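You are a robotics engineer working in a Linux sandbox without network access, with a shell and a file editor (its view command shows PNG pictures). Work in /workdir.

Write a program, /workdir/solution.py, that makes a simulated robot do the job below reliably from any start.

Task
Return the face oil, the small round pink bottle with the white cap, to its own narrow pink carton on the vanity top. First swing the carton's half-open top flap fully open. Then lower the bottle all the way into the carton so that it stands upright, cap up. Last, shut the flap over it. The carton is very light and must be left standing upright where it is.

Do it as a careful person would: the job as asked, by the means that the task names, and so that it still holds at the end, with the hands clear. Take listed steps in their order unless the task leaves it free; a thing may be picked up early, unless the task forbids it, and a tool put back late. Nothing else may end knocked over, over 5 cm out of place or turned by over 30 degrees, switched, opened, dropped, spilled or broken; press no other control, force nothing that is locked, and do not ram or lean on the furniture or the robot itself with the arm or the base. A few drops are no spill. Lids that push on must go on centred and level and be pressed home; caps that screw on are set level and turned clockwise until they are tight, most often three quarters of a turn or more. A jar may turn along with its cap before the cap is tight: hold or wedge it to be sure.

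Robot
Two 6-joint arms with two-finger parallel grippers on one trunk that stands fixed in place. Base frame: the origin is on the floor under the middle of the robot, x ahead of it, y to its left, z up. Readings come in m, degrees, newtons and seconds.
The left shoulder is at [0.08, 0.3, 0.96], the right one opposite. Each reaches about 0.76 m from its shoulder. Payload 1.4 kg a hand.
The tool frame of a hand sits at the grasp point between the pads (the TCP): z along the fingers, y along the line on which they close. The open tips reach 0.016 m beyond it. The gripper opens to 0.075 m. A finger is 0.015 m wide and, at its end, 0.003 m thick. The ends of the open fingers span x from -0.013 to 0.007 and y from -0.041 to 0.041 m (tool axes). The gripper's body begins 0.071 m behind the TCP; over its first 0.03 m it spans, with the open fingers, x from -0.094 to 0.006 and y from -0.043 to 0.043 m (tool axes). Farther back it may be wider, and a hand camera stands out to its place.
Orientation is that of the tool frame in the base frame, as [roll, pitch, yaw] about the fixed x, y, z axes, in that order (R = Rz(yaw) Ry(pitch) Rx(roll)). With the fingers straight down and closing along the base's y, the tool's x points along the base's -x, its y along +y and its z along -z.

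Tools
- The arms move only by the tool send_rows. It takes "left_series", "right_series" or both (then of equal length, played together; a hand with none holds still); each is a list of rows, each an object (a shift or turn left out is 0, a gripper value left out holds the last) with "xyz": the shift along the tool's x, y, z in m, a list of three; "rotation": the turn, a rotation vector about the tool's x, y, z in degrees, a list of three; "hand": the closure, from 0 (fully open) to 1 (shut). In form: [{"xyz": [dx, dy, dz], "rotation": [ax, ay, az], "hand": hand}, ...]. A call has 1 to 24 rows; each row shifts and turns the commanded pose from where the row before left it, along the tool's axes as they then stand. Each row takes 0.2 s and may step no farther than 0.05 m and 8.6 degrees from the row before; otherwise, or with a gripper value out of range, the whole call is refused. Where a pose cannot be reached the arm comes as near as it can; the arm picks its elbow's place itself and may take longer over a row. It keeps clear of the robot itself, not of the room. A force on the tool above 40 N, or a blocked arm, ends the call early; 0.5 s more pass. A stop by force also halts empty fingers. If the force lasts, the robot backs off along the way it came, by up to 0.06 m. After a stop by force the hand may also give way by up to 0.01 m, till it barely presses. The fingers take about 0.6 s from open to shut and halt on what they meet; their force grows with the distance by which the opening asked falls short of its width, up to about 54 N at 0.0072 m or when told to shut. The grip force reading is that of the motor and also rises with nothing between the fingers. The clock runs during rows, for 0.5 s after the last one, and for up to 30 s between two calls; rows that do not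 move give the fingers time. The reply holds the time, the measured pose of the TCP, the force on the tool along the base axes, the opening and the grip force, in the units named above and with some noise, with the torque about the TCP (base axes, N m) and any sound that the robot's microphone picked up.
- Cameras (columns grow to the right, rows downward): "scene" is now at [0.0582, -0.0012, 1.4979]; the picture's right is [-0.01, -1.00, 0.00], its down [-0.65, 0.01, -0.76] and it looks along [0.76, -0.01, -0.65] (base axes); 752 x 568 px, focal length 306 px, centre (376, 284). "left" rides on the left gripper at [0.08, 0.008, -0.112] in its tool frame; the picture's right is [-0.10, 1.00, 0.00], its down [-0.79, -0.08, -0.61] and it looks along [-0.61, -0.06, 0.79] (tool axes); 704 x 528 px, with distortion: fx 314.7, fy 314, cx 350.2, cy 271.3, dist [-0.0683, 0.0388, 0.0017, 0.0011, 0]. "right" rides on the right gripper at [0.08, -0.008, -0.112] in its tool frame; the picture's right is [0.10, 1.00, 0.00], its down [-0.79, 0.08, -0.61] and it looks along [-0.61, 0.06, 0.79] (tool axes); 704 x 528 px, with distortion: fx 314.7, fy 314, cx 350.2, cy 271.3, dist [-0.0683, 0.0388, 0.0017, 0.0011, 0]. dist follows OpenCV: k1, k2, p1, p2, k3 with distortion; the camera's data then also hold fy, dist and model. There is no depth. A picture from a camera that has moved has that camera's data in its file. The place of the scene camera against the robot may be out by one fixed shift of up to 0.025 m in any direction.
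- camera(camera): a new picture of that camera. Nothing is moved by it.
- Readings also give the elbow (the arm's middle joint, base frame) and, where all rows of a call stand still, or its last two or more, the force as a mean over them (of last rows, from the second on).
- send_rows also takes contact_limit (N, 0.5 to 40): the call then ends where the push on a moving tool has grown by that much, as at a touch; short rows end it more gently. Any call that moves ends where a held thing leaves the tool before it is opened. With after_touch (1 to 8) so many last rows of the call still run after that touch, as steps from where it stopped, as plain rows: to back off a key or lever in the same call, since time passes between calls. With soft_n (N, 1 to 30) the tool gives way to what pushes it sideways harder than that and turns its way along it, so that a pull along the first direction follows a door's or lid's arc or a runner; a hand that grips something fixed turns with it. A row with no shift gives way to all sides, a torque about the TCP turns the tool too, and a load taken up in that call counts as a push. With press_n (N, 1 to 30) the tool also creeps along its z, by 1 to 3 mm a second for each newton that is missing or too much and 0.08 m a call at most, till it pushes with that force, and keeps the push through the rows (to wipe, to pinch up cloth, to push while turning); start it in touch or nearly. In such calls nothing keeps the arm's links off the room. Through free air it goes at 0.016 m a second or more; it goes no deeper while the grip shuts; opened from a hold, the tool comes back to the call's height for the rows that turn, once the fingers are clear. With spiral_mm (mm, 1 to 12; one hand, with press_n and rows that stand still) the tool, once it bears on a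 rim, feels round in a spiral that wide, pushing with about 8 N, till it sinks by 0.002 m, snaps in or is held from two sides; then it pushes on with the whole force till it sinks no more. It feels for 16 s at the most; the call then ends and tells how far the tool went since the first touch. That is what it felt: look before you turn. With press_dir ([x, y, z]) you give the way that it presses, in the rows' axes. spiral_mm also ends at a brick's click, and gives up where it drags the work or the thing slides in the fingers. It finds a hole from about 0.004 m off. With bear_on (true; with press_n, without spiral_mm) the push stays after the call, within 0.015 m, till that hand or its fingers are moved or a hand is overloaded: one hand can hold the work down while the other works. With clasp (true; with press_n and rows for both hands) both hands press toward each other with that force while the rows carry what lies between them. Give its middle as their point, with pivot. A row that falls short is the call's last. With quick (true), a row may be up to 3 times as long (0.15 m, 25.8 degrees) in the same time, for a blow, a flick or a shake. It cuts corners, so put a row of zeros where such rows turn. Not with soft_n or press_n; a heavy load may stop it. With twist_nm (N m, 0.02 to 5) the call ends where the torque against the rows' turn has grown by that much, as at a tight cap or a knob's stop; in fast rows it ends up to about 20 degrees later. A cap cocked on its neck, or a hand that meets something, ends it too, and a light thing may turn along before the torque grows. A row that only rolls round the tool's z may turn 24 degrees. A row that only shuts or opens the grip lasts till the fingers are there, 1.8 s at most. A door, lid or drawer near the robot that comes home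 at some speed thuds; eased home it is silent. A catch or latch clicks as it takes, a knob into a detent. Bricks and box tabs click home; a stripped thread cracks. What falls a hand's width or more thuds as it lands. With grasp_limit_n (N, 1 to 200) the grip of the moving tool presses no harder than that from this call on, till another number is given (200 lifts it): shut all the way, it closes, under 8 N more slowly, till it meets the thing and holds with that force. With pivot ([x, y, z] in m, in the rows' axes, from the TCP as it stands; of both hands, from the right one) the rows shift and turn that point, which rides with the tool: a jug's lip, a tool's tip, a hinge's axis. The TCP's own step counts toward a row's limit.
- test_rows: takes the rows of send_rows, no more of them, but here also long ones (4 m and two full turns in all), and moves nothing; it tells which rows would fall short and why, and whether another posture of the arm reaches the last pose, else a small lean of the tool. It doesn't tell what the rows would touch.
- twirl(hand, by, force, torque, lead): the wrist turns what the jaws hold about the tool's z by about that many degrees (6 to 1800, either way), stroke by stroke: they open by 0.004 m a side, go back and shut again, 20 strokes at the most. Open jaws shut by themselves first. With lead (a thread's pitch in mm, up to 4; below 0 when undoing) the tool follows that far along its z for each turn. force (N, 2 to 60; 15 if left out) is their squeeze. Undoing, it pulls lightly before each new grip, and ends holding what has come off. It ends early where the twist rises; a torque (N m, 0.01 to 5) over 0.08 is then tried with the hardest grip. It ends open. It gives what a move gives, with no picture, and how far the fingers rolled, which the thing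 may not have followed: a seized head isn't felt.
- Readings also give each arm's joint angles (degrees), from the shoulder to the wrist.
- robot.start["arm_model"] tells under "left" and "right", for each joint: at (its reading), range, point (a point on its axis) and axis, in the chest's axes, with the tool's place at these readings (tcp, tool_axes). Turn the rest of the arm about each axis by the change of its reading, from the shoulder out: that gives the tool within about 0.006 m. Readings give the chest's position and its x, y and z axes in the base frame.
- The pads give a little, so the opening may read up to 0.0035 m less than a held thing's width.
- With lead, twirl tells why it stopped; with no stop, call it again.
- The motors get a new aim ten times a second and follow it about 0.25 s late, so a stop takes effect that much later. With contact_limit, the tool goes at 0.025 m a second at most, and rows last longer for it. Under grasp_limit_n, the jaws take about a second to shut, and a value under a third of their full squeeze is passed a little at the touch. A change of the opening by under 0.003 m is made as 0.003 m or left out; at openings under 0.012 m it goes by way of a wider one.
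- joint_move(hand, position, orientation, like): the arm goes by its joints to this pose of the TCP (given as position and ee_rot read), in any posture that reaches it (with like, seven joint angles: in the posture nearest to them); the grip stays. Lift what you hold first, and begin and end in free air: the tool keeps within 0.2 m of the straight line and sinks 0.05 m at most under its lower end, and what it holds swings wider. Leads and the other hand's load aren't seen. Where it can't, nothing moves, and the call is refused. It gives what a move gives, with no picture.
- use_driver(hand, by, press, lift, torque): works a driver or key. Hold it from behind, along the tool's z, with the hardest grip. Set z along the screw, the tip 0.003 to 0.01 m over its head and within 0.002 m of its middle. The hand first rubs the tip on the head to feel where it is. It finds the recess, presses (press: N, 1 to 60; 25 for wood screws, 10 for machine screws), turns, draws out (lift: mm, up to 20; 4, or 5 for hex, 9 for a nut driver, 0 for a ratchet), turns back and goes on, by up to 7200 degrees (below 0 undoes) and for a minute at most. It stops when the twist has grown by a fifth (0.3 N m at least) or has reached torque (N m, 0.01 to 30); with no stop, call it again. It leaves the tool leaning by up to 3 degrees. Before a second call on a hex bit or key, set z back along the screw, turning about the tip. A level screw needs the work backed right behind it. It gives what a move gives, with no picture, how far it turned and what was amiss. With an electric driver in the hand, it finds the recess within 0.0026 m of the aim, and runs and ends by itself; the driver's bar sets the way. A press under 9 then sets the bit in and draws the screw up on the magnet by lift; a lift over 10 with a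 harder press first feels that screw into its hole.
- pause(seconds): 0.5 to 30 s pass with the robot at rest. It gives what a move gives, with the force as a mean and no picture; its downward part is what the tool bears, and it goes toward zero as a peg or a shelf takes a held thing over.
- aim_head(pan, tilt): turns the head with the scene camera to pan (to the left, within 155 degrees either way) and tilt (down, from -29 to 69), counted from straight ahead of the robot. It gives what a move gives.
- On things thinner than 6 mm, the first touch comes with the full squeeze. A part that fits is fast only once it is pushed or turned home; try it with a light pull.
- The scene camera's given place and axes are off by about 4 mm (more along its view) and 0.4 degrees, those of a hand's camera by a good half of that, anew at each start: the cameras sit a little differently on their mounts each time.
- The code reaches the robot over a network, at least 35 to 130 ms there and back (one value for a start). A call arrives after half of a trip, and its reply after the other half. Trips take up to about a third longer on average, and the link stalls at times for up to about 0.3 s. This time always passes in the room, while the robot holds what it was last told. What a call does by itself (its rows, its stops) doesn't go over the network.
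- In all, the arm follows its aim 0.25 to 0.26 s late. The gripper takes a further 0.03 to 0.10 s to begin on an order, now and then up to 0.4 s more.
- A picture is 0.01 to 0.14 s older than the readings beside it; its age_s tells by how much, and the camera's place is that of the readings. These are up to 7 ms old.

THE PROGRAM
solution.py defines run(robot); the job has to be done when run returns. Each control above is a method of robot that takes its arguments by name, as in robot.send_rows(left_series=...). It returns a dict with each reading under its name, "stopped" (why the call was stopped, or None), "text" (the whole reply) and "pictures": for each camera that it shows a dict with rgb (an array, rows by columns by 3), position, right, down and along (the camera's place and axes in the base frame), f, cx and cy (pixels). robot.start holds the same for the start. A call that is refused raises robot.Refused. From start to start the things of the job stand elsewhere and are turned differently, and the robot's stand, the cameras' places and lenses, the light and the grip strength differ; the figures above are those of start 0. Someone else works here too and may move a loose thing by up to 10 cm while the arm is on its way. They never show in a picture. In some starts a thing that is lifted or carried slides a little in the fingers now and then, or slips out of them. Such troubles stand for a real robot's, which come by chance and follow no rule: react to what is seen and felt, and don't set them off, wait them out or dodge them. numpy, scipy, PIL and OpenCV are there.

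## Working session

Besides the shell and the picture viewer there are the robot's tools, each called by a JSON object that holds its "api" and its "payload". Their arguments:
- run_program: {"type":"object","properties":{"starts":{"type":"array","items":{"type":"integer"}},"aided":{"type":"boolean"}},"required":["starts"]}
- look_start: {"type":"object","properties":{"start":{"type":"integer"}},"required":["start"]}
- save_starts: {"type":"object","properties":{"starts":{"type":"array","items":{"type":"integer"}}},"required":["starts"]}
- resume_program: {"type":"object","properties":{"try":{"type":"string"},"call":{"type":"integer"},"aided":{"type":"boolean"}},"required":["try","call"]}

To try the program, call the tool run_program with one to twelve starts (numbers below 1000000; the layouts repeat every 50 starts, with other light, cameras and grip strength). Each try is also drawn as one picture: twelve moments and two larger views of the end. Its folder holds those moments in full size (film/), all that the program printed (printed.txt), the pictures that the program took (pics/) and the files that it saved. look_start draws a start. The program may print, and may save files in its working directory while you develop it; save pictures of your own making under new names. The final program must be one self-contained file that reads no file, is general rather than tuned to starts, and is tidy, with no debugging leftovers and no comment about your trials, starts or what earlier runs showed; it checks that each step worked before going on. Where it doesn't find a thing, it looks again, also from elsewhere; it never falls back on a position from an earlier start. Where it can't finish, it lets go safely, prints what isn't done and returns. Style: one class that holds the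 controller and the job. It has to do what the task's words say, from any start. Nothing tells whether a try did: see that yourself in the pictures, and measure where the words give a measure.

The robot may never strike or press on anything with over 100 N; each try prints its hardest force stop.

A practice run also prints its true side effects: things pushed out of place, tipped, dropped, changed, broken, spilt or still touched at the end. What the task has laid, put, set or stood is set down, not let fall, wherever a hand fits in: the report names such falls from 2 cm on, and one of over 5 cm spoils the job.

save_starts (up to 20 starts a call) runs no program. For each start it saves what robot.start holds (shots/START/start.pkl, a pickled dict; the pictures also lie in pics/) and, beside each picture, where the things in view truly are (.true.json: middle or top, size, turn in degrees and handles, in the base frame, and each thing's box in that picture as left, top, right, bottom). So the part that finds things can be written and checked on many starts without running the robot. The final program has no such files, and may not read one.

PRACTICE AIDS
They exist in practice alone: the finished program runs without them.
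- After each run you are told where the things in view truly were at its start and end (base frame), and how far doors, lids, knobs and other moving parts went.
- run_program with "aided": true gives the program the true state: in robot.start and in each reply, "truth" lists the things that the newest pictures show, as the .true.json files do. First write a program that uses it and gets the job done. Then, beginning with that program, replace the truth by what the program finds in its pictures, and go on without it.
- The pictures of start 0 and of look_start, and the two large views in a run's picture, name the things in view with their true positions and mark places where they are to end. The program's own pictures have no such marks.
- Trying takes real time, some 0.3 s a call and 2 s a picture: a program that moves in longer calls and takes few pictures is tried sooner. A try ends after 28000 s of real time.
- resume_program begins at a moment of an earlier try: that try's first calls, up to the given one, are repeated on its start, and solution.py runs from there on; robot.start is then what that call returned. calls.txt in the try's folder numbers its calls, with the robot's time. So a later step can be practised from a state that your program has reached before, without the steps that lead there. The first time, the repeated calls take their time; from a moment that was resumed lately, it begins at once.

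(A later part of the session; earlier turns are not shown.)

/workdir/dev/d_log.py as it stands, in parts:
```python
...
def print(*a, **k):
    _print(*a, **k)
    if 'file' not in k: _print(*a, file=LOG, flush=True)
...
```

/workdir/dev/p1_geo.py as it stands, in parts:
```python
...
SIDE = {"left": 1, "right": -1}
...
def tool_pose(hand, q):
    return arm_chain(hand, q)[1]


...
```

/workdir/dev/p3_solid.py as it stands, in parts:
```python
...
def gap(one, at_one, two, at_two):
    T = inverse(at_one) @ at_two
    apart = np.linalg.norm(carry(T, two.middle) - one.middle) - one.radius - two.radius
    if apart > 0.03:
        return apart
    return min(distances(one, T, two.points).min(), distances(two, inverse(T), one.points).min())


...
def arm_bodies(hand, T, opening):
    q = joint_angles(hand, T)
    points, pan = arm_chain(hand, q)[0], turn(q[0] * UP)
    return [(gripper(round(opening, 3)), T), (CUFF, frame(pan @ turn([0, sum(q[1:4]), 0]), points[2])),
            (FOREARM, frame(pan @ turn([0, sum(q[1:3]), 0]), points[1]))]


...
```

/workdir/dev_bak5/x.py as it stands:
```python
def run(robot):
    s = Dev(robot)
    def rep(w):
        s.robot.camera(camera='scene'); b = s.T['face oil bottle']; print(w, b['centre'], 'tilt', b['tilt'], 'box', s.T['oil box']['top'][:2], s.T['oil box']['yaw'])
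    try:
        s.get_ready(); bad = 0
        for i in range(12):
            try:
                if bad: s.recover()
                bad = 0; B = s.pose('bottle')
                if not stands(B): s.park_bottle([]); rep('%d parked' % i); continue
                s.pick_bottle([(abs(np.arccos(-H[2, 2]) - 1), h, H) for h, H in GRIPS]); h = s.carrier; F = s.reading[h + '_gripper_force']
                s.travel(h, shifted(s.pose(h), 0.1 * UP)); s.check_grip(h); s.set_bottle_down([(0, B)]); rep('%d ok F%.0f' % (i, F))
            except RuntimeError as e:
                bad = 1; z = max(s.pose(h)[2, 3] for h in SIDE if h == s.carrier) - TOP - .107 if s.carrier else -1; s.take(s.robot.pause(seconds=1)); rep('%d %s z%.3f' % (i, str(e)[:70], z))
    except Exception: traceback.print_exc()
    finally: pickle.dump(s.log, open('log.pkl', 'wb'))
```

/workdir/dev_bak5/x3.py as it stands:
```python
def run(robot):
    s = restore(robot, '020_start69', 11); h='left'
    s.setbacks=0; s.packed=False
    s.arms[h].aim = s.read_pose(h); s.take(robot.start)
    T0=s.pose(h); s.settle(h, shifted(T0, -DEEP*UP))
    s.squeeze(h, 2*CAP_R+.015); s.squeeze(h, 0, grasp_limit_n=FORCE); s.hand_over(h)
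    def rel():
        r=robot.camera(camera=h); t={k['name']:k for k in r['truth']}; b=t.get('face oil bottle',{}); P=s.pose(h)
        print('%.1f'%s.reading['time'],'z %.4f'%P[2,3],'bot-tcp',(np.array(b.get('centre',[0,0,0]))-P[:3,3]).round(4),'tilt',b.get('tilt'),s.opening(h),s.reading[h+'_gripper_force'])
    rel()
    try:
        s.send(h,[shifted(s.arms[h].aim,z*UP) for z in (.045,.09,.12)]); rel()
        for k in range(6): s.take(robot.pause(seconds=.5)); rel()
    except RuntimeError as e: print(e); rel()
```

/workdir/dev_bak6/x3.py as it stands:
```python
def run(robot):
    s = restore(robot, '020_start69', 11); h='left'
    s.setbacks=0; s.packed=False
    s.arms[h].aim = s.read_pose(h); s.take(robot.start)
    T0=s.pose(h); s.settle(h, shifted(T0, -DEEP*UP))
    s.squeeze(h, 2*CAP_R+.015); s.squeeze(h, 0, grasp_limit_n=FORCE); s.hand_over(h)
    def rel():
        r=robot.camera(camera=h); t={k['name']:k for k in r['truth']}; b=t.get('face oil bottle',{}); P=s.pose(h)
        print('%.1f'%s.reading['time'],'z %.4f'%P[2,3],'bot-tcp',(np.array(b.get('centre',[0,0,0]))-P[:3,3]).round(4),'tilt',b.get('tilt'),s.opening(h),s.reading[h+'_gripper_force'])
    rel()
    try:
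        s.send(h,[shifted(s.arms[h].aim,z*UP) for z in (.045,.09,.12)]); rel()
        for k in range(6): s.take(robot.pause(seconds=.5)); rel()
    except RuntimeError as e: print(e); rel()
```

{"api": "run_program", "payload": {"starts": [0], "aided": true}}

```text
start 0: the program ran to its end; ended at 32 s after 13 calls; force stops 0; side effects: none; picture: runs/038_start0/film.png
truly, at the start (base frame, m): face oil box flap middle [0.521, -0.036, 1.009], turned to 45.0 degrees (shut 0.0, open 160.0); face oil bottle middle [0.581, 0.128, 0.922], turned 168.0 degrees; oil box top [0.517, -0.036, 0.882], turned -85.0 degrees; mirror cord middle [0.441, -0.467, 0.887]; mirror light knob middle [0.509, -0.365, 0.918], turned to 0.0 degrees (shut 0.0, open 90.0); makeup mirror middle [0.538, -0.408, 1.03], turned -146.0 degrees; right vanity drawer middle [0.572, -0.383, 0.752], slid to 0.0 (shut 0.0, open 0.36); tissue box middle [0.466, -0.58, 0.936], turned -90.0 degrees; face oil cap middle [0.581, 0.128, 0.971], turned 168.0 degrees; face oil box middle [0.517, -0.036, 0.936], turned -85.0 degrees; mirror plug middle [0.592, -0.501, 0.888], turned -108.0 degrees; paper towel roll middle [0.635, -0.25, 1.021], turned 110.0 degrees; rose mist bottle middle [0.664, -0.392, 0.933], turned -125.0 degrees; cat toy pack middle [0.556, -0.588, 0.964], turned -98.0 degrees; rose mist cap middle [0.664, -0.392, 0.992], turned -125.0 degrees; makeup mirror head middle [0.538, -0.408, 1.173], turned to 37.0 degrees (shut -20.0, open 200.0)
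truly, at the end (base frame, m): face oil box flap middle [0.521, -0.036, 1.009], turned to 45.0 degrees (shut 0.0, open 160.0); face oil bottle middle [0.581, 0.128, 0.922], turned 168.0 degrees; oil box top [0.517, -0.036, 0.882], turned -85.0 degrees; face oil box middle [0.517, -0.036, 0.936], turned -85.0 degrees; face oil cap middle [0.581, 0.128, 0.971], turned 168.0 degrees; right basin door middle [0.411, 0.137, 0.478], turned to 0.0 degrees (shut 0.0, open 100.0); paper towel roll middle [0.635, -0.25, 1.021], turned 110.0 degrees; pink lotion spray button middle [0.688, -0.164, 1.006], slid to -0.0 (shut 0.0, open 0.005); pink lotion cap middle [0.688, -0.164, 0.998], turned -96.0 degrees; black body mist cap middle [0.743, -0.11, 1.062], turned -102.0 degrees; black body mist spray button middle [0.743, -0.11, 1.068], slid to -0.0 (shut 0.0, open 0.005); pink lotion bottle middle [0.688, -0.164, 0.937], turned -96.0 degrees; black body mist bottle middle [0.743, -0.11, 0.968], turned -102.0 degrees; makeup mirror head middle [0.538, -0.408, 1.173], turned to 37.0 degrees (shut -20.0, open 200.0)
truly, parts that move: face oil box flap turns from 0 (shut) to 160 (open) degrees: 45 at the start, 45 to 45 on the way, 45 at the end; mirror light knob turns from 0 (shut) to 90 (open) degrees: 0 at the start, 0 to 0 on the way, 0 at the end; right vanity drawer slides from 0 (shut) to 360 (open) mm: 0 at the start, 0 to 0 on the way, 0 at the end; makeup mirror head turns from -20 (shut) to 200 (open) degrees: 37 at the start, 37 to 37 on the way, 37 at the end; pink lotion spray button slides from 0 (shut) to 5 (open) mm: -0 at the start, -0 to -0 on the way, -0 at the end; right basin door turns from 0 (shut) to 100 (open) degrees: 0 at the start, 0 to 0 on the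 way, 0 at the end; black body mist spray button slides from 0 (shut) to 5 (open) mm: -0 at the start, -0 to -0 on the way, -0 at the end
truth', 'pictures']
    ["right joints allow a turn about the tool's z of: [100.0, -130.0]"]
l aim-read deg [-11.1    8.98  -8.91  -6.63   2.95  -2.84] stopped None ['stopped', 'text', 'time', 'left hand out of reach, approached as far as the arm can', "left joints allow a turn about the tool's z of", 'chest position', 'chest axes', 'head pan, tilt', 'truth', 'pictures']
    ['left hand out of reach, approached as far as the arm can: row 14 (row 14: the arm would meet the other arm; short by 0.03 m and 2.0 degrees)', "left joints allow a turn about the tool's z of: [0.0, -110.0]"]
model room 0.005912085793906535
back aim-read deg [ 2.04 -1.08 -0.25  3.37 -3.61  0.11] stopped None ['stopped', 'text', 'time', "left joints allow a turn about the tool's z of", 'chest position', 'chest axes', 'head pan, tilt', 'truth', 'pictures']
    ["left joints allow a turn about the tool's z of: [130.0, -110.0]"]
back aim-read deg [ 2.42 -1.67 -0.66  4.27 -4.38  0.68] stopped None ['stopped', 'text', 'time', "left joints allow a turn about the tool's z of", 'chest position', 'chest axes', 'head pan, tilt', 'truth', 'pictures']
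    ["left joints allow a turn about the tool's z of: [120.0, -120.0]"]
home aim-read deg [ 3.99 -2.05 -4.09  8.68 -6.65  1.05] stopped None ['stopped', 'text', 'time', "left joints allow a turn about the tool's z of", 'chest position', 'chest axes', 'head pan, tilt', 'truth', 'pictures']
    ["left joints allow a turn about the tool's z of: [120.0, -130.0]"]
high aim-read deg [ -0.31  20.01 -58.56  40.51  -8.39  -2.19] stopped None ['stopped', 'text', 'time', 'left hand out of reach, approached as far as the arm can', "left joints allow a turn about the tool's z of", 'chest position', 'chest axes', 'head pan, tilt', 'truth', 'pictures']
    ['left hand out of reach, approached as far as the arm can: row 3 (row 3: joint 4 at its end (1 is at the shoulder); short by 0.033 m and 0.0 degrees)', "left joints allow a turn about the tool's z of: [120.0, -130.0]"]
down aim-read deg [ 10.06 -17.37 -53.9   74.82  -3.23   6.51] stopped None ['stopped', 'text', 'time', 'left hand out of reach, approached as far as the arm can', "left joints allow a turn about the tool's z of", 'chest position', 'chest axes', 'head pan, tilt', 'truth', 'pictures']
    ["left hand out of reach, approached as far as the arm can: row 8 (row 8: the arm would meet the robot's body; short by 0.007 m and 0.0 degrees)", "left joints allow a turn about the tool's z of: [130.0, -120.0]"]
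```

```bash
cd /workdir/dev; cat > t42.py <<'EOF'
import pickle, glob, numpy as np
DEG=np.pi/180
for f in sorted(glob.glob('/workdir/runs/0[23]*/log.pkl')):
    try: L = pickle.load(open(f,'rb'))
    except Exception as e: continue
    seen=set()
    for e in L:
        for k,v in e['reading'].items():
            if 'reach' in k and (k,str(v)) not in seen: seen.add((k,str(v))); print(f.split('/')[-2], e['n'], k[:12], v)
    try: M = pickle.load(open(f.replace('log','moves'),'rb'))
    except Exception: continue
    if len(M)>6:
        d=np.array([np.abs(m[6]-m[7]).max()/DEG for m in M]); 
        print(f.split('/')[-2], 'n',len(M),'first', d[:4].round(1), 'max later %.1f'%d[4:].max(), 'at', d[4:].argmax()+4, M[d[4:].argmax()+4][1])
EOF
python3 t42.py
```

```text
020_start51 n 88 first [0.6 0.4 0.7 0.3] max later 1.6 at 64 True
020_start69 n 106 first [0.6 0.3 0.8 0.7] max later 2.0 at 83 True
020_start77 n 47 first [0.5 0.3 0.6 0.5] max later 1.5 at 41 True
020_start78 n 110 first [0.7 0.4 0.6 0.6] max later 2.1 at 38 True
020_start86 n 149 first [0.6 0.6 0.6 0.5] max later 1.9 at 138 True
020_start90 n 103 first [0.6 0.3 0.6 0.4] max later 2.0 at 75 True
020_start96 n 82 first [0.6 0.4 0.6 0.5] max later 1.7 at 60 True
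020_start97 n 104 first [0.5 0.4 0.3 0.7] max later 1.3 at 88 True
025_start69 n 121 first [0.5 0.4 0.7 0.7] max later 1.6 at 17 True
025_start77 n 109 first [0.4 0.5 0.5 0.5] max later 1.9 at 85 True
025_start86 n 78 first [0.6 0.6 0.6 0.7] max later 1.9 at 51 True
025_start97 n 125 first [0.7 0.5 0.5 0.6] max later 2.3 at 99 True
029_start102 n 93 first [0.7 0.8 0.7 0.3] max later 2.2 at 66 True
029_start104 n 136 first [0.7 0.3 0.5 0.4] max later 2.1 at 46 True
029_start106 n 102 first [0.5 0.3 0.5 0.5] max later 2.0 at 56 True
030_start109 n 82 first [0.7 0.4 1.7 0.5] max later 1.8 at 55 True
030_start110 n 95 first [0.5 0.4 1.7 0.4] max later 2.1 at 69 True
030_start111 n 74 first [0.6 0.5 1.7 0.4] max later 2.4 at 44 True
030_start113 n 70 first [0.7 0.5 0.7 0.5] max later 1.3 at 35 True
030_start114 n 76 first [0.6 0.4 0.7 0.5] max later 1.9 at 44 True
030_start115 n 78 first [0.5 0.6 0.5 0.7] max later 2.1 at 48 True
030_start116 n 88 first [0.6 0.5 0.6 0.5] max later 1.9 at 61 True
030_start117 n 96 first [1.  1.  0.6 0.5] max later 1.6 at 72 True
031_start113 n 94 first [0.6 0.3 0.8 0.5] max later 2.0 at 70 True
031_start118 n 78 first [0.9 0.6 1.  0.4] max later 2.1 at 49 True
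031_start121 n 72 first [0.7 0.6 0.9 0.7] max later 2.0 at 44 True
031_start160 n 92 first [0.7 0.5 0.5 0.5] max later 2.0 at 58 True
031_start161 n 86 first [1.  0.5 1.1 0.6] max later 1.9 at 57 True
031_start166 n 78 first [0.7 0.5 1.  0.6] max later 1.4 at 33 True
032_start127 n 104 first [0.6 0.4 0.6 0.5] max later 2.2 at 73 True
032_start128 n 124 first [0.5 0.5 1.  0.3] max later 2.0 at 96 True
032_start140 n 107 first [0.6 0.7 0.7 0.5] max later 2.1 at 81 True
032_start146 n 91 first [0.7 0.5 0.6 0.3] max later 2.1 at 66 True
032_start147 n 121 first [1.3 0.7 0.6 0.4] max later 1.8 at 86 True
032_start166 n 62 first [0.7 0.7 1.  0.4] max later 8.3 at 49 True
034_start222 n 70 first [0.5 0.5 0.6 0.4] max later 1.1 at 68 True
035_start222 n 90 first [0.6 0.7 0.6 0.6] max later 1.9 at 63 True
035_start228 n 78 first [0.8 0.7 0.5 0.4] max later 2.0 at 27 True
035_start230 n 80 first [1.1 0.4 1.3 0.4] max later 2.1 at 43 True
035_start232 n 78 first [0.7 0.5 0.9 0.4] max later 1.6 at 52 True
035_start238 n 76 first [0.9 0.5 0.6 0.5] max later 1.6 at 49 True
035_start244 n 80 first [0.7 0.4 1.1 0.5] max later 1.9 at 48 True
037_start235 n 96 first [0.7 0.4 0.6 0.5] max later 3.0 at 57 True
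037_start239 52 left hand ou row 6 (row 6: the arm would meet the other arm; short by 0.006 m and 1.0 degrees)
037_start239 n 75 first [0.5 0.5 0.7 0.5] max later 11.7 at 73 True
037_start241 n 122 first [0.5 0.5 0.7 0.6] max later 38.4 at 82 True
037_start242 n 100 first [0.3 0.5 0.8 0.5] max later 2.1 at 59 True
```

```bash
cd /workdir/dev; python3 - <<'EOF'
import pickle, numpy as np
DEG=np.pi/180
np.set_printoptions(linewidth=220, suppress=True, precision=1)
for r in ('239','235'):
    M = pickle.load(open('/workdir/runs/037_start%s/moves.pkl'%r,'rb'))
    print(r, [(m[0][0], round(np.abs(m[6]-m[7]).max()/DEG,1)) for m in M[30:]])
EOF
grep -n "" /workdir/runs/037_start239/say.txt | sed -n 85,175p | cut -c1-200
```

```text
239 [('l', np.float64(1.2)), ('l', np.float64(0.4)), ('l', np.float64(0.7)), ('r', np.float64(0.7)), ('r', np.float64(0.8)), ('r', np.float64(0.6)), ('l', np.float64(0.8)), ('l', np.float64(0.9)), ('l', np.float64(0.6)), ('l', np.float64(0.5)), ('l', np.float64(0.5)), ('l', np.float64(0.9)), ('l', np.float64(0.7)), ('l', np.float64(1.2)), ('r', np.float64(0.9)), ('l', np.float64(1.0)), ('l', np.float64(0.8)), ('l', np.float64(1.1)), ('l', np.float64(1.0)), ('l', np.float64(1.1)), ('l', np.float64(4.6)), ('l', np.float64(6.6)), ('l', np.float64(8.6)), ('l', np.float64(9.1)), ('l', np.float64(10.1)), ('l', np.float64(9.4)), ('r', np.float64(0.6)), ('l', np.float64(9.4)), ('r', np.float64(0.9)), ('r', np.float64(0.6)), ('r', np.float64(0.7)), ('r', np.float64(0.8)), ('r', np.float64(0.9)), ('r', np.float64(0.9)), ('r', np.float64(1.0)), ('r', np.float64(1.0)), ('r', np.float64(0.7)), ('r', np.float64(0.9)), ('r', np.float64(0.8)), ('r', np.float64(0.8)), ('r', np.float64(0.9)), ('l', np.float64(9.9)), ('r', np.float64(0.5)), ('l', np.float64(11.7)),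 ('r', np.float64(0.4))]
235 [('r', np.float64(1.3)), ('l', np.float64(0.9)), ('r', np.float64(0.5)), ('r', np.float64(0.7)), ('l', np.float64(0.9)), ('l', np.float64(1.2)), ('l', np.float64(0.8)), ('r', np.float64(0.4)), ('r', np.float64(0.5)), ('l', np.float64(0.5)), ('l', np.float64(0.5)), ('l', np.float64(0.7)), ('l', np.float64(0.5)), ('l', np.float64(0.5)), ('l', np.float64(0.8)), ('l', np.float64(0.7)), ('l', np.float64(0.4)), ('l', np.float64(1.0)), ('l', np.float64(1.2)), ('l', np.float64(0.9)), ('l', np.float64(1.8)), ('r', np.float64(0.8)), ('l', np.float64(0.6)), ('l', np.float64(0.5)), ('r', np.float64(0.5)), ('r', np.float64(0.4)), ('r', np.float64(0.6)), ('l', np.float64(3.0)), ('r', np.float64(0.7)), ('l', np.float64(1.2)), ('l', np.float64(1.2)), ('l', np.float64(1.7)), ('l', np.float64(1.8)), ('l', np.float64(1.4)), ('l', np.float64(1.2)), ('l', np.float64(1.5)), ('l', np.float64(1.1)), ('l', np.float64(1.0)), ('l', np.float64(0.7)), ('r', np.float64(0.6)), ('l', np.float64(0.9)), ('l', np.float64(0.3)), ('r', np.float64(0.4)), ('l', np.float64(0.9)), ('r', np.float64(0.5)), ('l', np.float64(0.7)), ('r', np.float64(0.8)), ('r', np.float64(0.5)), ('l', np.float64(1.0)), ('r', np.float64(0.7)), ('r', np.float64(0.7)), ('r', np.float64(0.8)), ('r', np.float64(0.4)), ('r', np.float64(0.9)), ('r', np.float64(0.5)), ('r', np.float64(0.7)), ('r', np.float64(0.7)), ('r', np.float64(0.8)), ('r', np.float64(0.8)), ('r', np.float64(0.7)), ('r', np.float64(0.7)), ('r', np.float64(0.7)), ('l', np.float64(0.8)), ('r', np.float64(0.6)), ('l', np.float64(0.5)), ('r', np.float64(0.5))]
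85:SHIFT lower_bottle carton [0.004 0.04  0.   ]
86:169.5 c86   >> lower_bottle
87:169.5 c86    route left 2 [0.51  0.1   1.114] (2 58 0) doubt 0.0006
88:175.9 c88    route right 1 [ 0.511 -0.003  1.051] (75 62 0) doubt 0.0019
89:181.1 c90    look#33 right carton True bot 0.88/61 car 0.86/153 fla 0.76/53 su 6.9* | flap 160.6 box [0.5429 0.0613] -48.0 bot [0.5135 0.1004 1.0482] 0.7 | T flap 160.0 box [0.531, 0.074] -46.0 til
90:181.1 c91    look#34 right carton True bot 0.89/59 car 0.87/153 fla 0.75/53 su 1.0 | flap 160.7 box [0.5427 0.0611] -48.0 bot [0.5135 0.1004 1.0481] 0.7 | T flap 160.0 box [0.531, 0.074] -46.0 tilt
91:181.1 c93    grip#36 0.88/59 0.69/107 n2 e41 | flap 161.0 box [0.5428 0.0607] -48.0 bot [0.5139 0.0993 1.0486] 0.8 | T flap 160.0 box [0.531, 0.074] -46.0 tilt 0 bot [0.501, 0.113, 1.05] 1
92:187.4 c94    go left [0.5368 0.061  1.1105] miss [-2.3  0.4 -0.9] F [-5.0, 4.4, -5.5]
93:187.4 c95    look#37 right carton True bot 0.82/68 car 0.90/154 fla 0.75/53 su 1.9 | flap 161.1 box [0.5429 0.0607] -48.0 bot [0.5403 0.0616 1.0443] 0.9 | T flap 160.0 box [0.531, 0.074] -46.0 tilt
94:187.4 c97    grip#39 0.81/67 0.73/107 0.73/107 n3 e39 | flap 161.1 box [0.5429 0.0607] -48.0 bot [0.5403 0.0616 1.0443] 0.9 | T flap 160.0 box [0.531, 0.074] -46.0 tilt 0 bot [0.528, 0.075, 1.046] 
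95:190.3 c98    go left [0.5367 0.0608 1.1035] miss [ 0.2  1.9 -3.4] F [5.2, -3.8, 3.1]
96:190.3 c99    look#40 right carton True bot 0.84/67 car 0.91/139 fla 0.78/53 su 1.8 | flap 161.2 box [0.5429 0.0608] -48.0 bot [0.5432 0.063  1.0364] 0.6 | T flap 160.0 box [0.531, 0.074] -46.0 tilt
97:190.3 c101    grip#42 0.86/65 0.73/107 n2 e41 | flap 161.3 box [0.5429 0.0608] -48.0 bot [0.5433 0.0629 1.0367] 0.6 | T flap 160.0 box [0.531, 0.074] -46.0 tilt 0 bot [0.531, 0.077, 1.039] 0
98:193.5 c102    go left [0.5368 0.0609 1.0886] miss [-0.1  0.3 -1.5] F [0.3, -0.5, 0.8]
99:193.5 c103    look#43 right carton True bot 0.80/66 car 0.91/137 fla 0.76/53 su 1.3 | flap 161.3 box [0.5429 0.0608] -48.0 bot [0.5426 0.0614 1.0236] 0.6 | T flap 160.0 box [0.531, 0.074] -46.0 til
100:193.5 c105    grip#45 0.81/64 0.73/107 n2 e39 | flap 161.4 box [0.5429 0.0608] -47.9 bot [0.5425 0.0608 1.0238] 0.5 | T flap 160.0 box [0.531, 0.074] -46.0 tilt 0 bot [0.531, 0.074, 1.026] 1
101:197.9 c106    go left [0.5369 0.0609 1.0618] miss [-0.3  0.8  0.5] F [7.5, -5.5, 3.0]
102:197.9 c107    look#46 right carton True bot 0.80/47 car 0.91/138 fla 0.78/53 su 1.7 | flap 161.4 box [0.5429 0.0608] -47.9 bot [0.5427 0.0617 0.9979] 0.3 | T flap 160.0 box [0.531, 0.074] -46.0 ti
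103:197.9 c109    grip#48 0.82/45 0.63/77 0.78/45 0.65/79 0.79/46 0.65/78 n16 e33 | flap 161.4 box [0.543  0.0607] -47.9 bot [0.5431 0.0625 0.9982] 0.4 | T flap 160.0 box [0.531, 0.074] -46.0 tilt 0 b
104:204.3 c110    go left [0.5366 0.0609 1.035 ] miss [-0.7 -2.1  2.7] F [4.9, -3.2, 1.7]
105:204.3 c111    look#49 right carton True bot 0.69/27 car 0.91/137 fla 0.77/53 su 0.6 | flap 161.4 box [0.543  0.0607] -47.9 bot [0.5422 0.0584 0.9743] 0.3 | T flap 160.0 box [0.531, 0.074] -46.0 ti
106:204.3 c113    grip#51 0.73/27 0.42/48 0.72/26 0.53/48 0.51/28 0.43/47 n16 e13 | flap 161.4 box [0.543  0.0606] -47.8 bot [0.5419 0.0579 0.9746] 0.2 | T flap 160.0 box [0.531, 0.074] -46.0 tilt 0 b
107:209.3 c114    go left [0.5363 0.0607 1.0137] miss [-1.3 -1.9 16.5] F [-1.1, 0.2, 0.7]
108:209.3 c115    look#52 right carton True bot 0.58/22 car 0.89/137 fla 0.77/53 su 0.7 | flap 161.4 box [0.543  0.0606] -47.8 bot [0.5417 0.0585 0.9673] 0.2 | T flap 160.0 box [0.531, 0.074] -46.0 ti
109:209.3 c117    grip#54 0.58/22 0.47/39 0.60/22 0.52/39 0.59/22 0.38/41 n16 e11 | flap 161.4 box [0.543  0.0605] -47.8 bot [0.5416 0.058  0.9678] 0.2 | T flap 160.0 box [0.531, 0.074] -46.0 tilt 0 b
110:216.1 c118    go left [0.5361 0.0606 1.0059] miss [-1.9 -2.  23.3] F [2.0, -1.7, 1.7]
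111:220.3 c119    go left [0.5361 0.0606 1.0019] miss [-1.6 -2.2 30.3] F [0.1, -1.0, 1.4]
112:224.7 c120    go left [0.5361 0.0606 1.0019] miss [-1.2 -1.6 27.2] F [-0.2, -1.8, 1.3]
113:225.5 c121    squeeze left 0.0278 0.0283 0.1
114:229.1 c122    go left [0.5252 0.0586 1.0596] miss [ 1.6 -5.5 36.7] F [0.5, 0.3, -2.0]
115:229.1 c122    route left 1 [0.413 0.116 1.051] (-26 50 0) doubt 0.0023
116:232.4 c124    cap#55 True
117:SHIFT shut_flap carton [-0.015 -0.02   0.   ]
118:232.4 c124  >> shut_flap
119:232.4 c124   PLAN flap c1.5 0 c0.9  push right(91 84 40)
120:232.4 c124   route right 1 [ 0.428 -0.06   1.051] (48 50 0) doubt 0.0010
121:240.0 c125   route left 1 [0.465 0.111 1.048] (-53 50 0) doubt 0.0015
122:244.3 c127   squeeze left 0.075 0.075 0.0
123:244.3 c128   look#56 left carton True car 0.70/106 fla 0.65/33 su 4.0* | flap 161.4 box [0.5414 0.0582] -47.6 | T flap 160.0 box [0.531, 0.074] -46.0 tilt 0 bot [0.53, 0.074, 0.924] 0
124:244.3 c128   >> push_flap
125:250.1 c129    squeeze right 0 0.0 0.1
126:250.1 c129    route right 1 [ 0.53  -0.028  0.988] (44 84 40) doubt 0.0018
127:254.4 c131    look#57 right carton True car 0.96/127 fla 0.67/39 su 2.1 | flap 161.4 box [0.5413 0.0585] -47.6 | T flap 160.0 box [0.531, 0.074] -46.0 tilt 0 bot [0.53, 0.074, 0.924] 0
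128:257.3 c132    go right [ 0.5451 -0.0121  0.9884] miss [-0.8  0.2 -2.8] F [-4.4, -2.9, 0.5]
129:257.3 c133    look#58 right carton True car 0.98/145 fla 0.69/27 su 1.8 | flap 161.4 box [0.5415 0.0581] -47.7 | T flap 160.0 box [0.531, 0.074] -46.0 tilt 0 bot [0.53, 0.074, 0.924] 0
130:259.7 c134    go right [ 0.5537 -0.004   0.9884] miss [ 0.1 -1.  -1.7] F [-3.8, -3.4, 0.4]
131:259.7 c135    look#59 right carton True car 0.97/157 fla 0.69/29 su 1.0 | flap 161.4 box [0.5414 0.058 ] -47.7 | T flap 160.0 box [0.531, 0.074] -46.0 tilt 0 bot [0.53, 0.074, 0.924] 0
132:261.7 c136    go right [0.5578 0.0001 0.9884] miss [-0.1 -1.2  0.2] F [-2.8, -3.2, 0.3]
133:261.7 c137    look#60 right carton True car 0.93/162 fla 0.77/28 su 0.2 | flap 161.4 box [0.5413 0.0579] -47.7 | T flap 160.0 box [0.531, 0.074] -46.0 tilt 0 bot [0.53, 0.074, 0.924] 0
134:265.2 c139    look#61 left carton True car 0.71/107 fla 0.58/42 su 0.9 | flap 126.9 box [0.5415 0.0582] -46.3 | T flap 130.3 box [0.531, 0.074] -45.0 tilt 0 bot [0.53, 0.074, 0.924] 0
135:265.2 c140    look#62 right carton True car 0.94/165 fla 0.90/7 su 1.6 | flap 130.8 box [0.5416 0.0579] -46.5 | T flap 130.3 box [0.531, 0.074] -45.0 tilt 0 bot [0.53, 0.074, 0.924] 0
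136:268.9 c142    look#63 left carton True car 0.68/106 fla 0.91/29 su 1.0* | flap 87.2 box [0.5417 0.058 ] -46.1 | T flap 87.3 box [0.531, 0.074] -45.0 tilt 0 bot [0.53, 0.074, 0.924] 0
137:268.9 c143    look#64 right carton True car 0.98/169 fla 0.72/48 su 1.6 | flap 88.1 box [0.5418 0.0579] -46.2 | T flap 87.2 box [0.531, 0.074] -45.0 tilt 0 bot [0.53, 0.074, 0.924] 0
138:272.9 c145    look#65 left carton True car 0.84/107 fla 0.65/30 su 1.4 | flap 40.7 box [0.5417 0.0578] -46.7 | T flap 41.1 box [0.531, 0.074] -45.0 tilt 0 bot [0.53, 0.074, 0.924] 0
139:272.9 c146    look#66 right carton True car 0.97/230 fla 0.79/44 su 1.6 | flap 41.0 box [0.542  0.0575] -46.9 | T flap 41.1 box [0.531, 0.074] -45.0 tilt 0 bot [0.53, 0.074, 0.924] 0
140:276.4 c148    look#67 left carton True car 0.81/92 fla 0.93/16 su 0.6 | flap 11.8 box [0.5419 0.0577] -46.3 | T flap 12.2 box [0.531, 0.074] -45.0 tilt 0 bot [0.53, 0.074, 0.924] 0
141:276.4 c149    look#68 right carton True car 0.98/238 fla 0.85/31 su 2.1 | flap 12.2 box [0.5419 0.0574] -47.1 | T flap 12.1 box [0.531, 0.074] -45.0 tilt 0 bot [0.53, 0.074, 0.924] 0
142:276.4 c150    SOUND heard: thud
143:279.9 c151    look#69 left carton True car 0.94/94 fla 0.96/24 su 0.7 | flap -0.0 box [0.5419 0.0576] -46.2 | T flap -0.0 box [0.531, 0.074] -45.0 tilt 0 bot [0.53, 0.074, 0.924] 0
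144:279.9 c152    look#70 right carton True car 0.97/241 fla 0.97/22 su 1.3 | flap -0.0 box [0.5415 0.0576] -47.0 | T flap -0.0 box [0.531, 0.074] -45.0 tilt 0 bot [0.53, 0.074, 0.924] 0
145:282.1 c153    go right [0.5194 0.0417 0.9973] miss [-0.4  0.5  3.9] F [2.3, 1.4, 2.6]
146:283.9 c154    go right [0.5194 0.0417 1.0053] miss [-0.6 -0.2 -1.4] F [-0.6, -1.3, -2.8]
147:287.3 c155    go right [0.5188 0.0415 1.0438] miss [ 0.1  0.3 -0.9] F [-4.0, -3.3, -2.7]
148:287.3 c155   route right 1 [ 0.442 -0.043  1.051] (49 50 0) doubt 0.0044
149:291.4 c156   route left 1 [0.463 0.111 1.047] (-39 50 0) doubt 0.0043
150:294.0 c157   route right 1 [ 0.463 -0.02   1.026] (49 62 0) doubt 0.0044
151:298.3 c159   squeeze right 0.075 0.075 0.0
152:298.3 c162   read_flap#73 True {'carton': 126, 'flap': 21} | flap -0.3 box [0.5437 0.0591] -43.4 | T flap -0.0 box [0.531, 0.074] -45.0 tilt 0 bot [0.53, 0.074, 0.924] 0
153:301.7 c163  squeeze left 0.075 0.075 0.0
154:302.5 c164  squeeze right 0.075 0.075 0.0
155:302.5 c164  route left 1 [0.28 0.27 1.08] (-10 30 0) doubt 0.0006
156:306.8 c165  route right 1 [ 0.28 -0.27  1.08] (10 30 0) doubt 0.0005
157:Done.
158:311.5 c166  END flap -0.3 box [0.5437 0.0591] -43.4 | T flap -0.0 box [0.531, 0.074] -45.0 tilt 0 bot [0.53, 0.074, 0.924] 0 cpu 63
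```

```bash
cd /workdir; grep -H "STOPPED" runs/0[23]*/say.txt | cut -c1-170; echo; grep -H -E "look#.* True .*su ([3-9]|[1-9][0-9])\.[0-9]\*" runs/0[23]*/say.txt | cut -c1-190 | head -30; cat dev/x3.py; cat dev/x.py
```

```text
runs/020_start69/say.txt: 83.7 c33     STOPPED stopped in row 10 (left hand): the held thing left the tool; the commanded pose is now the measured one
runs/020_start69/say.txt:362.7 c164    STOPPED stopped in row 9 (left hand): the held thing left the tool; the commanded pose is now the measured one
runs/020_start69/say.txt:418.6 c195    STOPPED stopped in row 8 (left hand): the held thing left the tool; the commanded pose is now the measured one
runs/020_start97/say.txt: 92.4 c37     STOPPED stopped in row 9 (left hand): the held thing left the tool; the commanded pose is now the measured one
runs/023_start69/say.txt: 90.2 c5  STOPPED stopped in row 3 (left hand): the held thing left the tool; the commanded pose is now the measured one
runs/025_start69/say.txt:305.5 c145    STOPPED stopped in row 11 (left hand): the held thing left the tool; the commanded pose is now the measured one
runs/025_start97/say.txt:313.2 c149    STOPPED stopped in row 11 (left hand): the held thing left the tool; the commanded pose is now the measured one
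runs/028_start69/say.txt:330.4 c220   STOPPED stopped in row 10 (left hand): the held thing left the tool; the commanded pose is now the measured one
runs/028_start69/say.txt:521.3 c346   STOPPED stopped in row 11 (left hand): the held thing left the tool; the commanded pose is now the measured one
runs/028_start97/say.txt:312.7 c197  STOPPED stopped in row 1 (right hand): the held thing left the tool; the commanded pose is now the measured one
runs/031_start161/say.txt:152.9 c82    STOPPED stopped in row 11 (left hand): the held thing left the tool; the commanded pose is now the measured one
runs/032_start128/say.txt: 88.9 c40     STOPPED stopped in row 11 (left hand): the held thing left the tool; the commanded pose is now the measured one

runs/030_start111/say.txt:169.0 c88    look#34 left bottle True bot 0.70/119 car 0.31/26 fla 0.59/50 su 3.8* | flap 160.9 box [0.6087 0.0599] 35.1 bot [0.5765 0.076  1.0471] 3.8 | T flap 160
runs/037_start235/say.txt: 68.9 c27    look#10 left carton True bot 0.81/151 car 0.95/192 fla 0.31/47 su 4.9* | flap 45.6 box [ 0.5394 -0.0157] -90.9 bot [0.4831 0.0365 0.9224] 0.0 | T flap 
runs/037_start239/say.txt: 64.1 c26    look#10 right carton True bot 0.71/93 car 0.94/177 fla 0.73/45 su 4.2* | flap 45.8 box [0.5407 0.068 ] -48.0 bot [0.4794 0.1689 0.9225] 0.0 | T flap 45
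runs/037_start239/say.txt:181.1 c90    look#33 right carton True bot 0.88/61 car 0.86/153 fla 0.76/53 su 6.9* | flap 160.6 box [0.5429 0.0613] -48.0 bot [0.5135 0.1004 1.0482] 0.7 | T flap 1
runs/037_start239/say.txt:244.3 c128   look#56 left carton True car 0.70/106 fla 0.65/33 su 4.0* | flap 161.4 box [0.5414 0.0582] -47.6 | T flap 160.0 box [0.531, 0.074] -46.0 tilt 0 bot [0.
runs/037_start242/say.txt:276.1 c132    look#52 right carton True bot 0.82/57 car 0.92/151 fla 0.93/35 su 3.0* | flap 161.1 box [ 0.4941 -0.0483] 34.2 bot [ 0.4532 -0.0285  1.0441] 2.2 | T f


def _moved(step, name):
    old = getattr(Dev, step)
    def f(s, *a, **k):
        done = s.__dict__.setdefault('done', set())
        if step not in done:
            done.add(step)
            g = s.__dict__.setdefault('g', np.random.default_rng(int(abs(s.T['oil box']['top'][0] * 1e3))))
            V = s.scene()[0][1][:3, 3]; other = 'bottle' if name == 'carton' else 'carton'
            while True:
                d = g.choice([0.012, 0.025, 0.04, 0.06, 0.09]) * heading(g.uniform(0, 7)); p = s.pose(name)[:3, 3] + d; r = p - V
                if -.2 < r[0] < 0 and .12 < r[1] < .36 and (other not in s.base or s.carrier or np.linalg.norm(p - s.pose(other)[:3, 3]) > .07): break
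            s.base[name] = shifted(s.base[name], d); print('SHIFT', step, name, d.round(3))
        return old(s, *a, **k)
    setattr(Dev, step, f)
for _a in (('open_flap', 'carton'), ('pick_bottle', 'bottle'), ('lower_bottle', 'carton'), ('shut_flap', 'carton')): _moved(*_a)
class Drop(Dev):
    done = False
    def lower_bottle(s):
        if s.done: return super().lower_bottle()
        s.done = True; h = s.carrier; B = s.pose('bottle'); T = s.pose(h)
        rng = np.random.default_rng(int(abs(B[0, 3]) * 1e5))
        scene = s.scene('carton')
        for k in range(300):
            a = rng.uniform(0, 2 * np.pi)
            foot = np.array([*B[:2, 3], TOP + 0.012])
            N = frame(turn(30 * DEG * np.cross(UP, heading(a))) @ B[:3, :3], foot)
            G = N @ inverse(s.held())
            L = shifted(lying(a), np.array([*B[:2, 3], TOP]) + 0.06 * heading(a))
            if s.room(h, G, 0.06, scene) > 0.005 and room_between([(BOTTLE, shifted(L, 0.02 * UP))], scene) > 0.005: break
        s.say('DROP toward', round(a / DEG), k)
        s.go(h, shifted(G, 0.02 * UP)); s.go(h, G); s.squeeze(h, 0.06); s.take(s.robot.pause(seconds=2))
        raise RuntimeError('dropped on purpose')
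def run(robot):
    s = Drop(robot)
    try: s.run()
    except Exception: traceback.print_exc()
    finally:
        s.say('END', s.est(), s.tr(), 'cpu %.0f' % time.process_time())
        pickle.dump(s.log, open('log.pkl', 'wb')); pickle.dump(s.moves, open('moves.pkl', 'wb'))
```

```bash
cd /workdir/dev; cat > t43.py <<'EOF'
import pickle, glob, numpy as np
for f in ('p1_geo','p2_vis','p3_solid'): exec(open(f+'.py').read())
def rooms(e):
    B={h:arm_bodies(h,tool_pose(h,e['arms'][h]['angles']),max(e['reading'][h+'_opening'],0)) for h in SIDE}
    return np.array([[gap(*a,*b) for b in B['right']] for a in B['left']])
np.set_printoptions(precision=1,suppress=True)
for r,ns in (('037_start239',(49,52)),('037_start241',(62,65))):
    L=pickle.load(open('/workdir/runs/%s/log.pkl'%r,'rb'))
    for e in L:
        if e['n'] in ns: print(r,e['n'],(rooms(e)*1e3).ravel())
for f in sorted(glob.glob('/workdir/runs/03*/log.pkl')):
    L=pickle.load(open(f,'rb'))
    if len(L)<20: continue
    a=[(rooms(e).min()*1e3,e['n']) for e in L if e['carrier']]; b=[(rooms(e).min()*1e3,e['n']) for e in L if not e['carrier']]
    print(f.split('/')[-2],'carry %.0f #%d'%min(a,default=(0,0)),'free %.0f #%d'%min(b))
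EOF
python3 t43.py
```

```text
037_start239 49 [ -8.   56.7  48.3 -11.   41.2  36.8  54.7  93.4  51.3]
037_start239 52 [ -9.5  58.3  53.  -13.4  37.2  38.9  53.9  93.7  51.9]
037_start241 62 [ 42.  111.4 157.  137.5 162.  178.8 174.4 210.8 168. ]
037_start241 65 [ 40.1 110.7 156.  135.  160.4 177.  175.3 211.7 168.3]
030_start109 carry 31 #42 free 20 #17
030_start110 carry 33 #49 free 13 #20
030_start111 carry 27 #48 free 10 #17
030_start113 carry 0 #0 free 1 #9
030_start114 carry 34 #36 free 6 #17
030_start115 carry 42 #33 free 14 #17
030_start116 carry 31 #33 free 8 #17
030_start117 carry 31 #55 free 15 #20
031_start113 carry 33 #62 free 0 #20
031_start118 carry 30 #58 free 11 #17
031_start121 carry 30 #33 free 12 #17
031_start160 carry 34 #62 free 15 #20
031_start161 carry 30 #67 free 11 #77
031_start166 carry 0 #0 free 145 #32
032_start127 carry 18 #56 free 0 #30
032_start128 carry 30 #64 free 14 #31
032_start140 carry 31 #70 free 10 #30
032_start146 carry 32 #53 free 18 #27
032_start147 carry 37 #75 free 8 #30
032_start166 carry 0 #0 free 43 #5
034_start222 carry 0 #0 free 17 #67
035_start222 carry 31 #46 free 5 #20
035_start228 carry 33 #46 free 19 #71
035_start230 carry 30 #55 free 11 #17
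035_start232 carry 35 #52 free 23 #17
035_start238 carry 30 #37 free 6 #17
035_start244 carry 32 #46 free 20 #5
037_start235 carry 36 #51 free 12 #24
037_start239 carry -13 #52 free 19 #24
037_start241 carry 31 #83 free 18 #26
037_start242 carry 31 #71 free 13 #26
```

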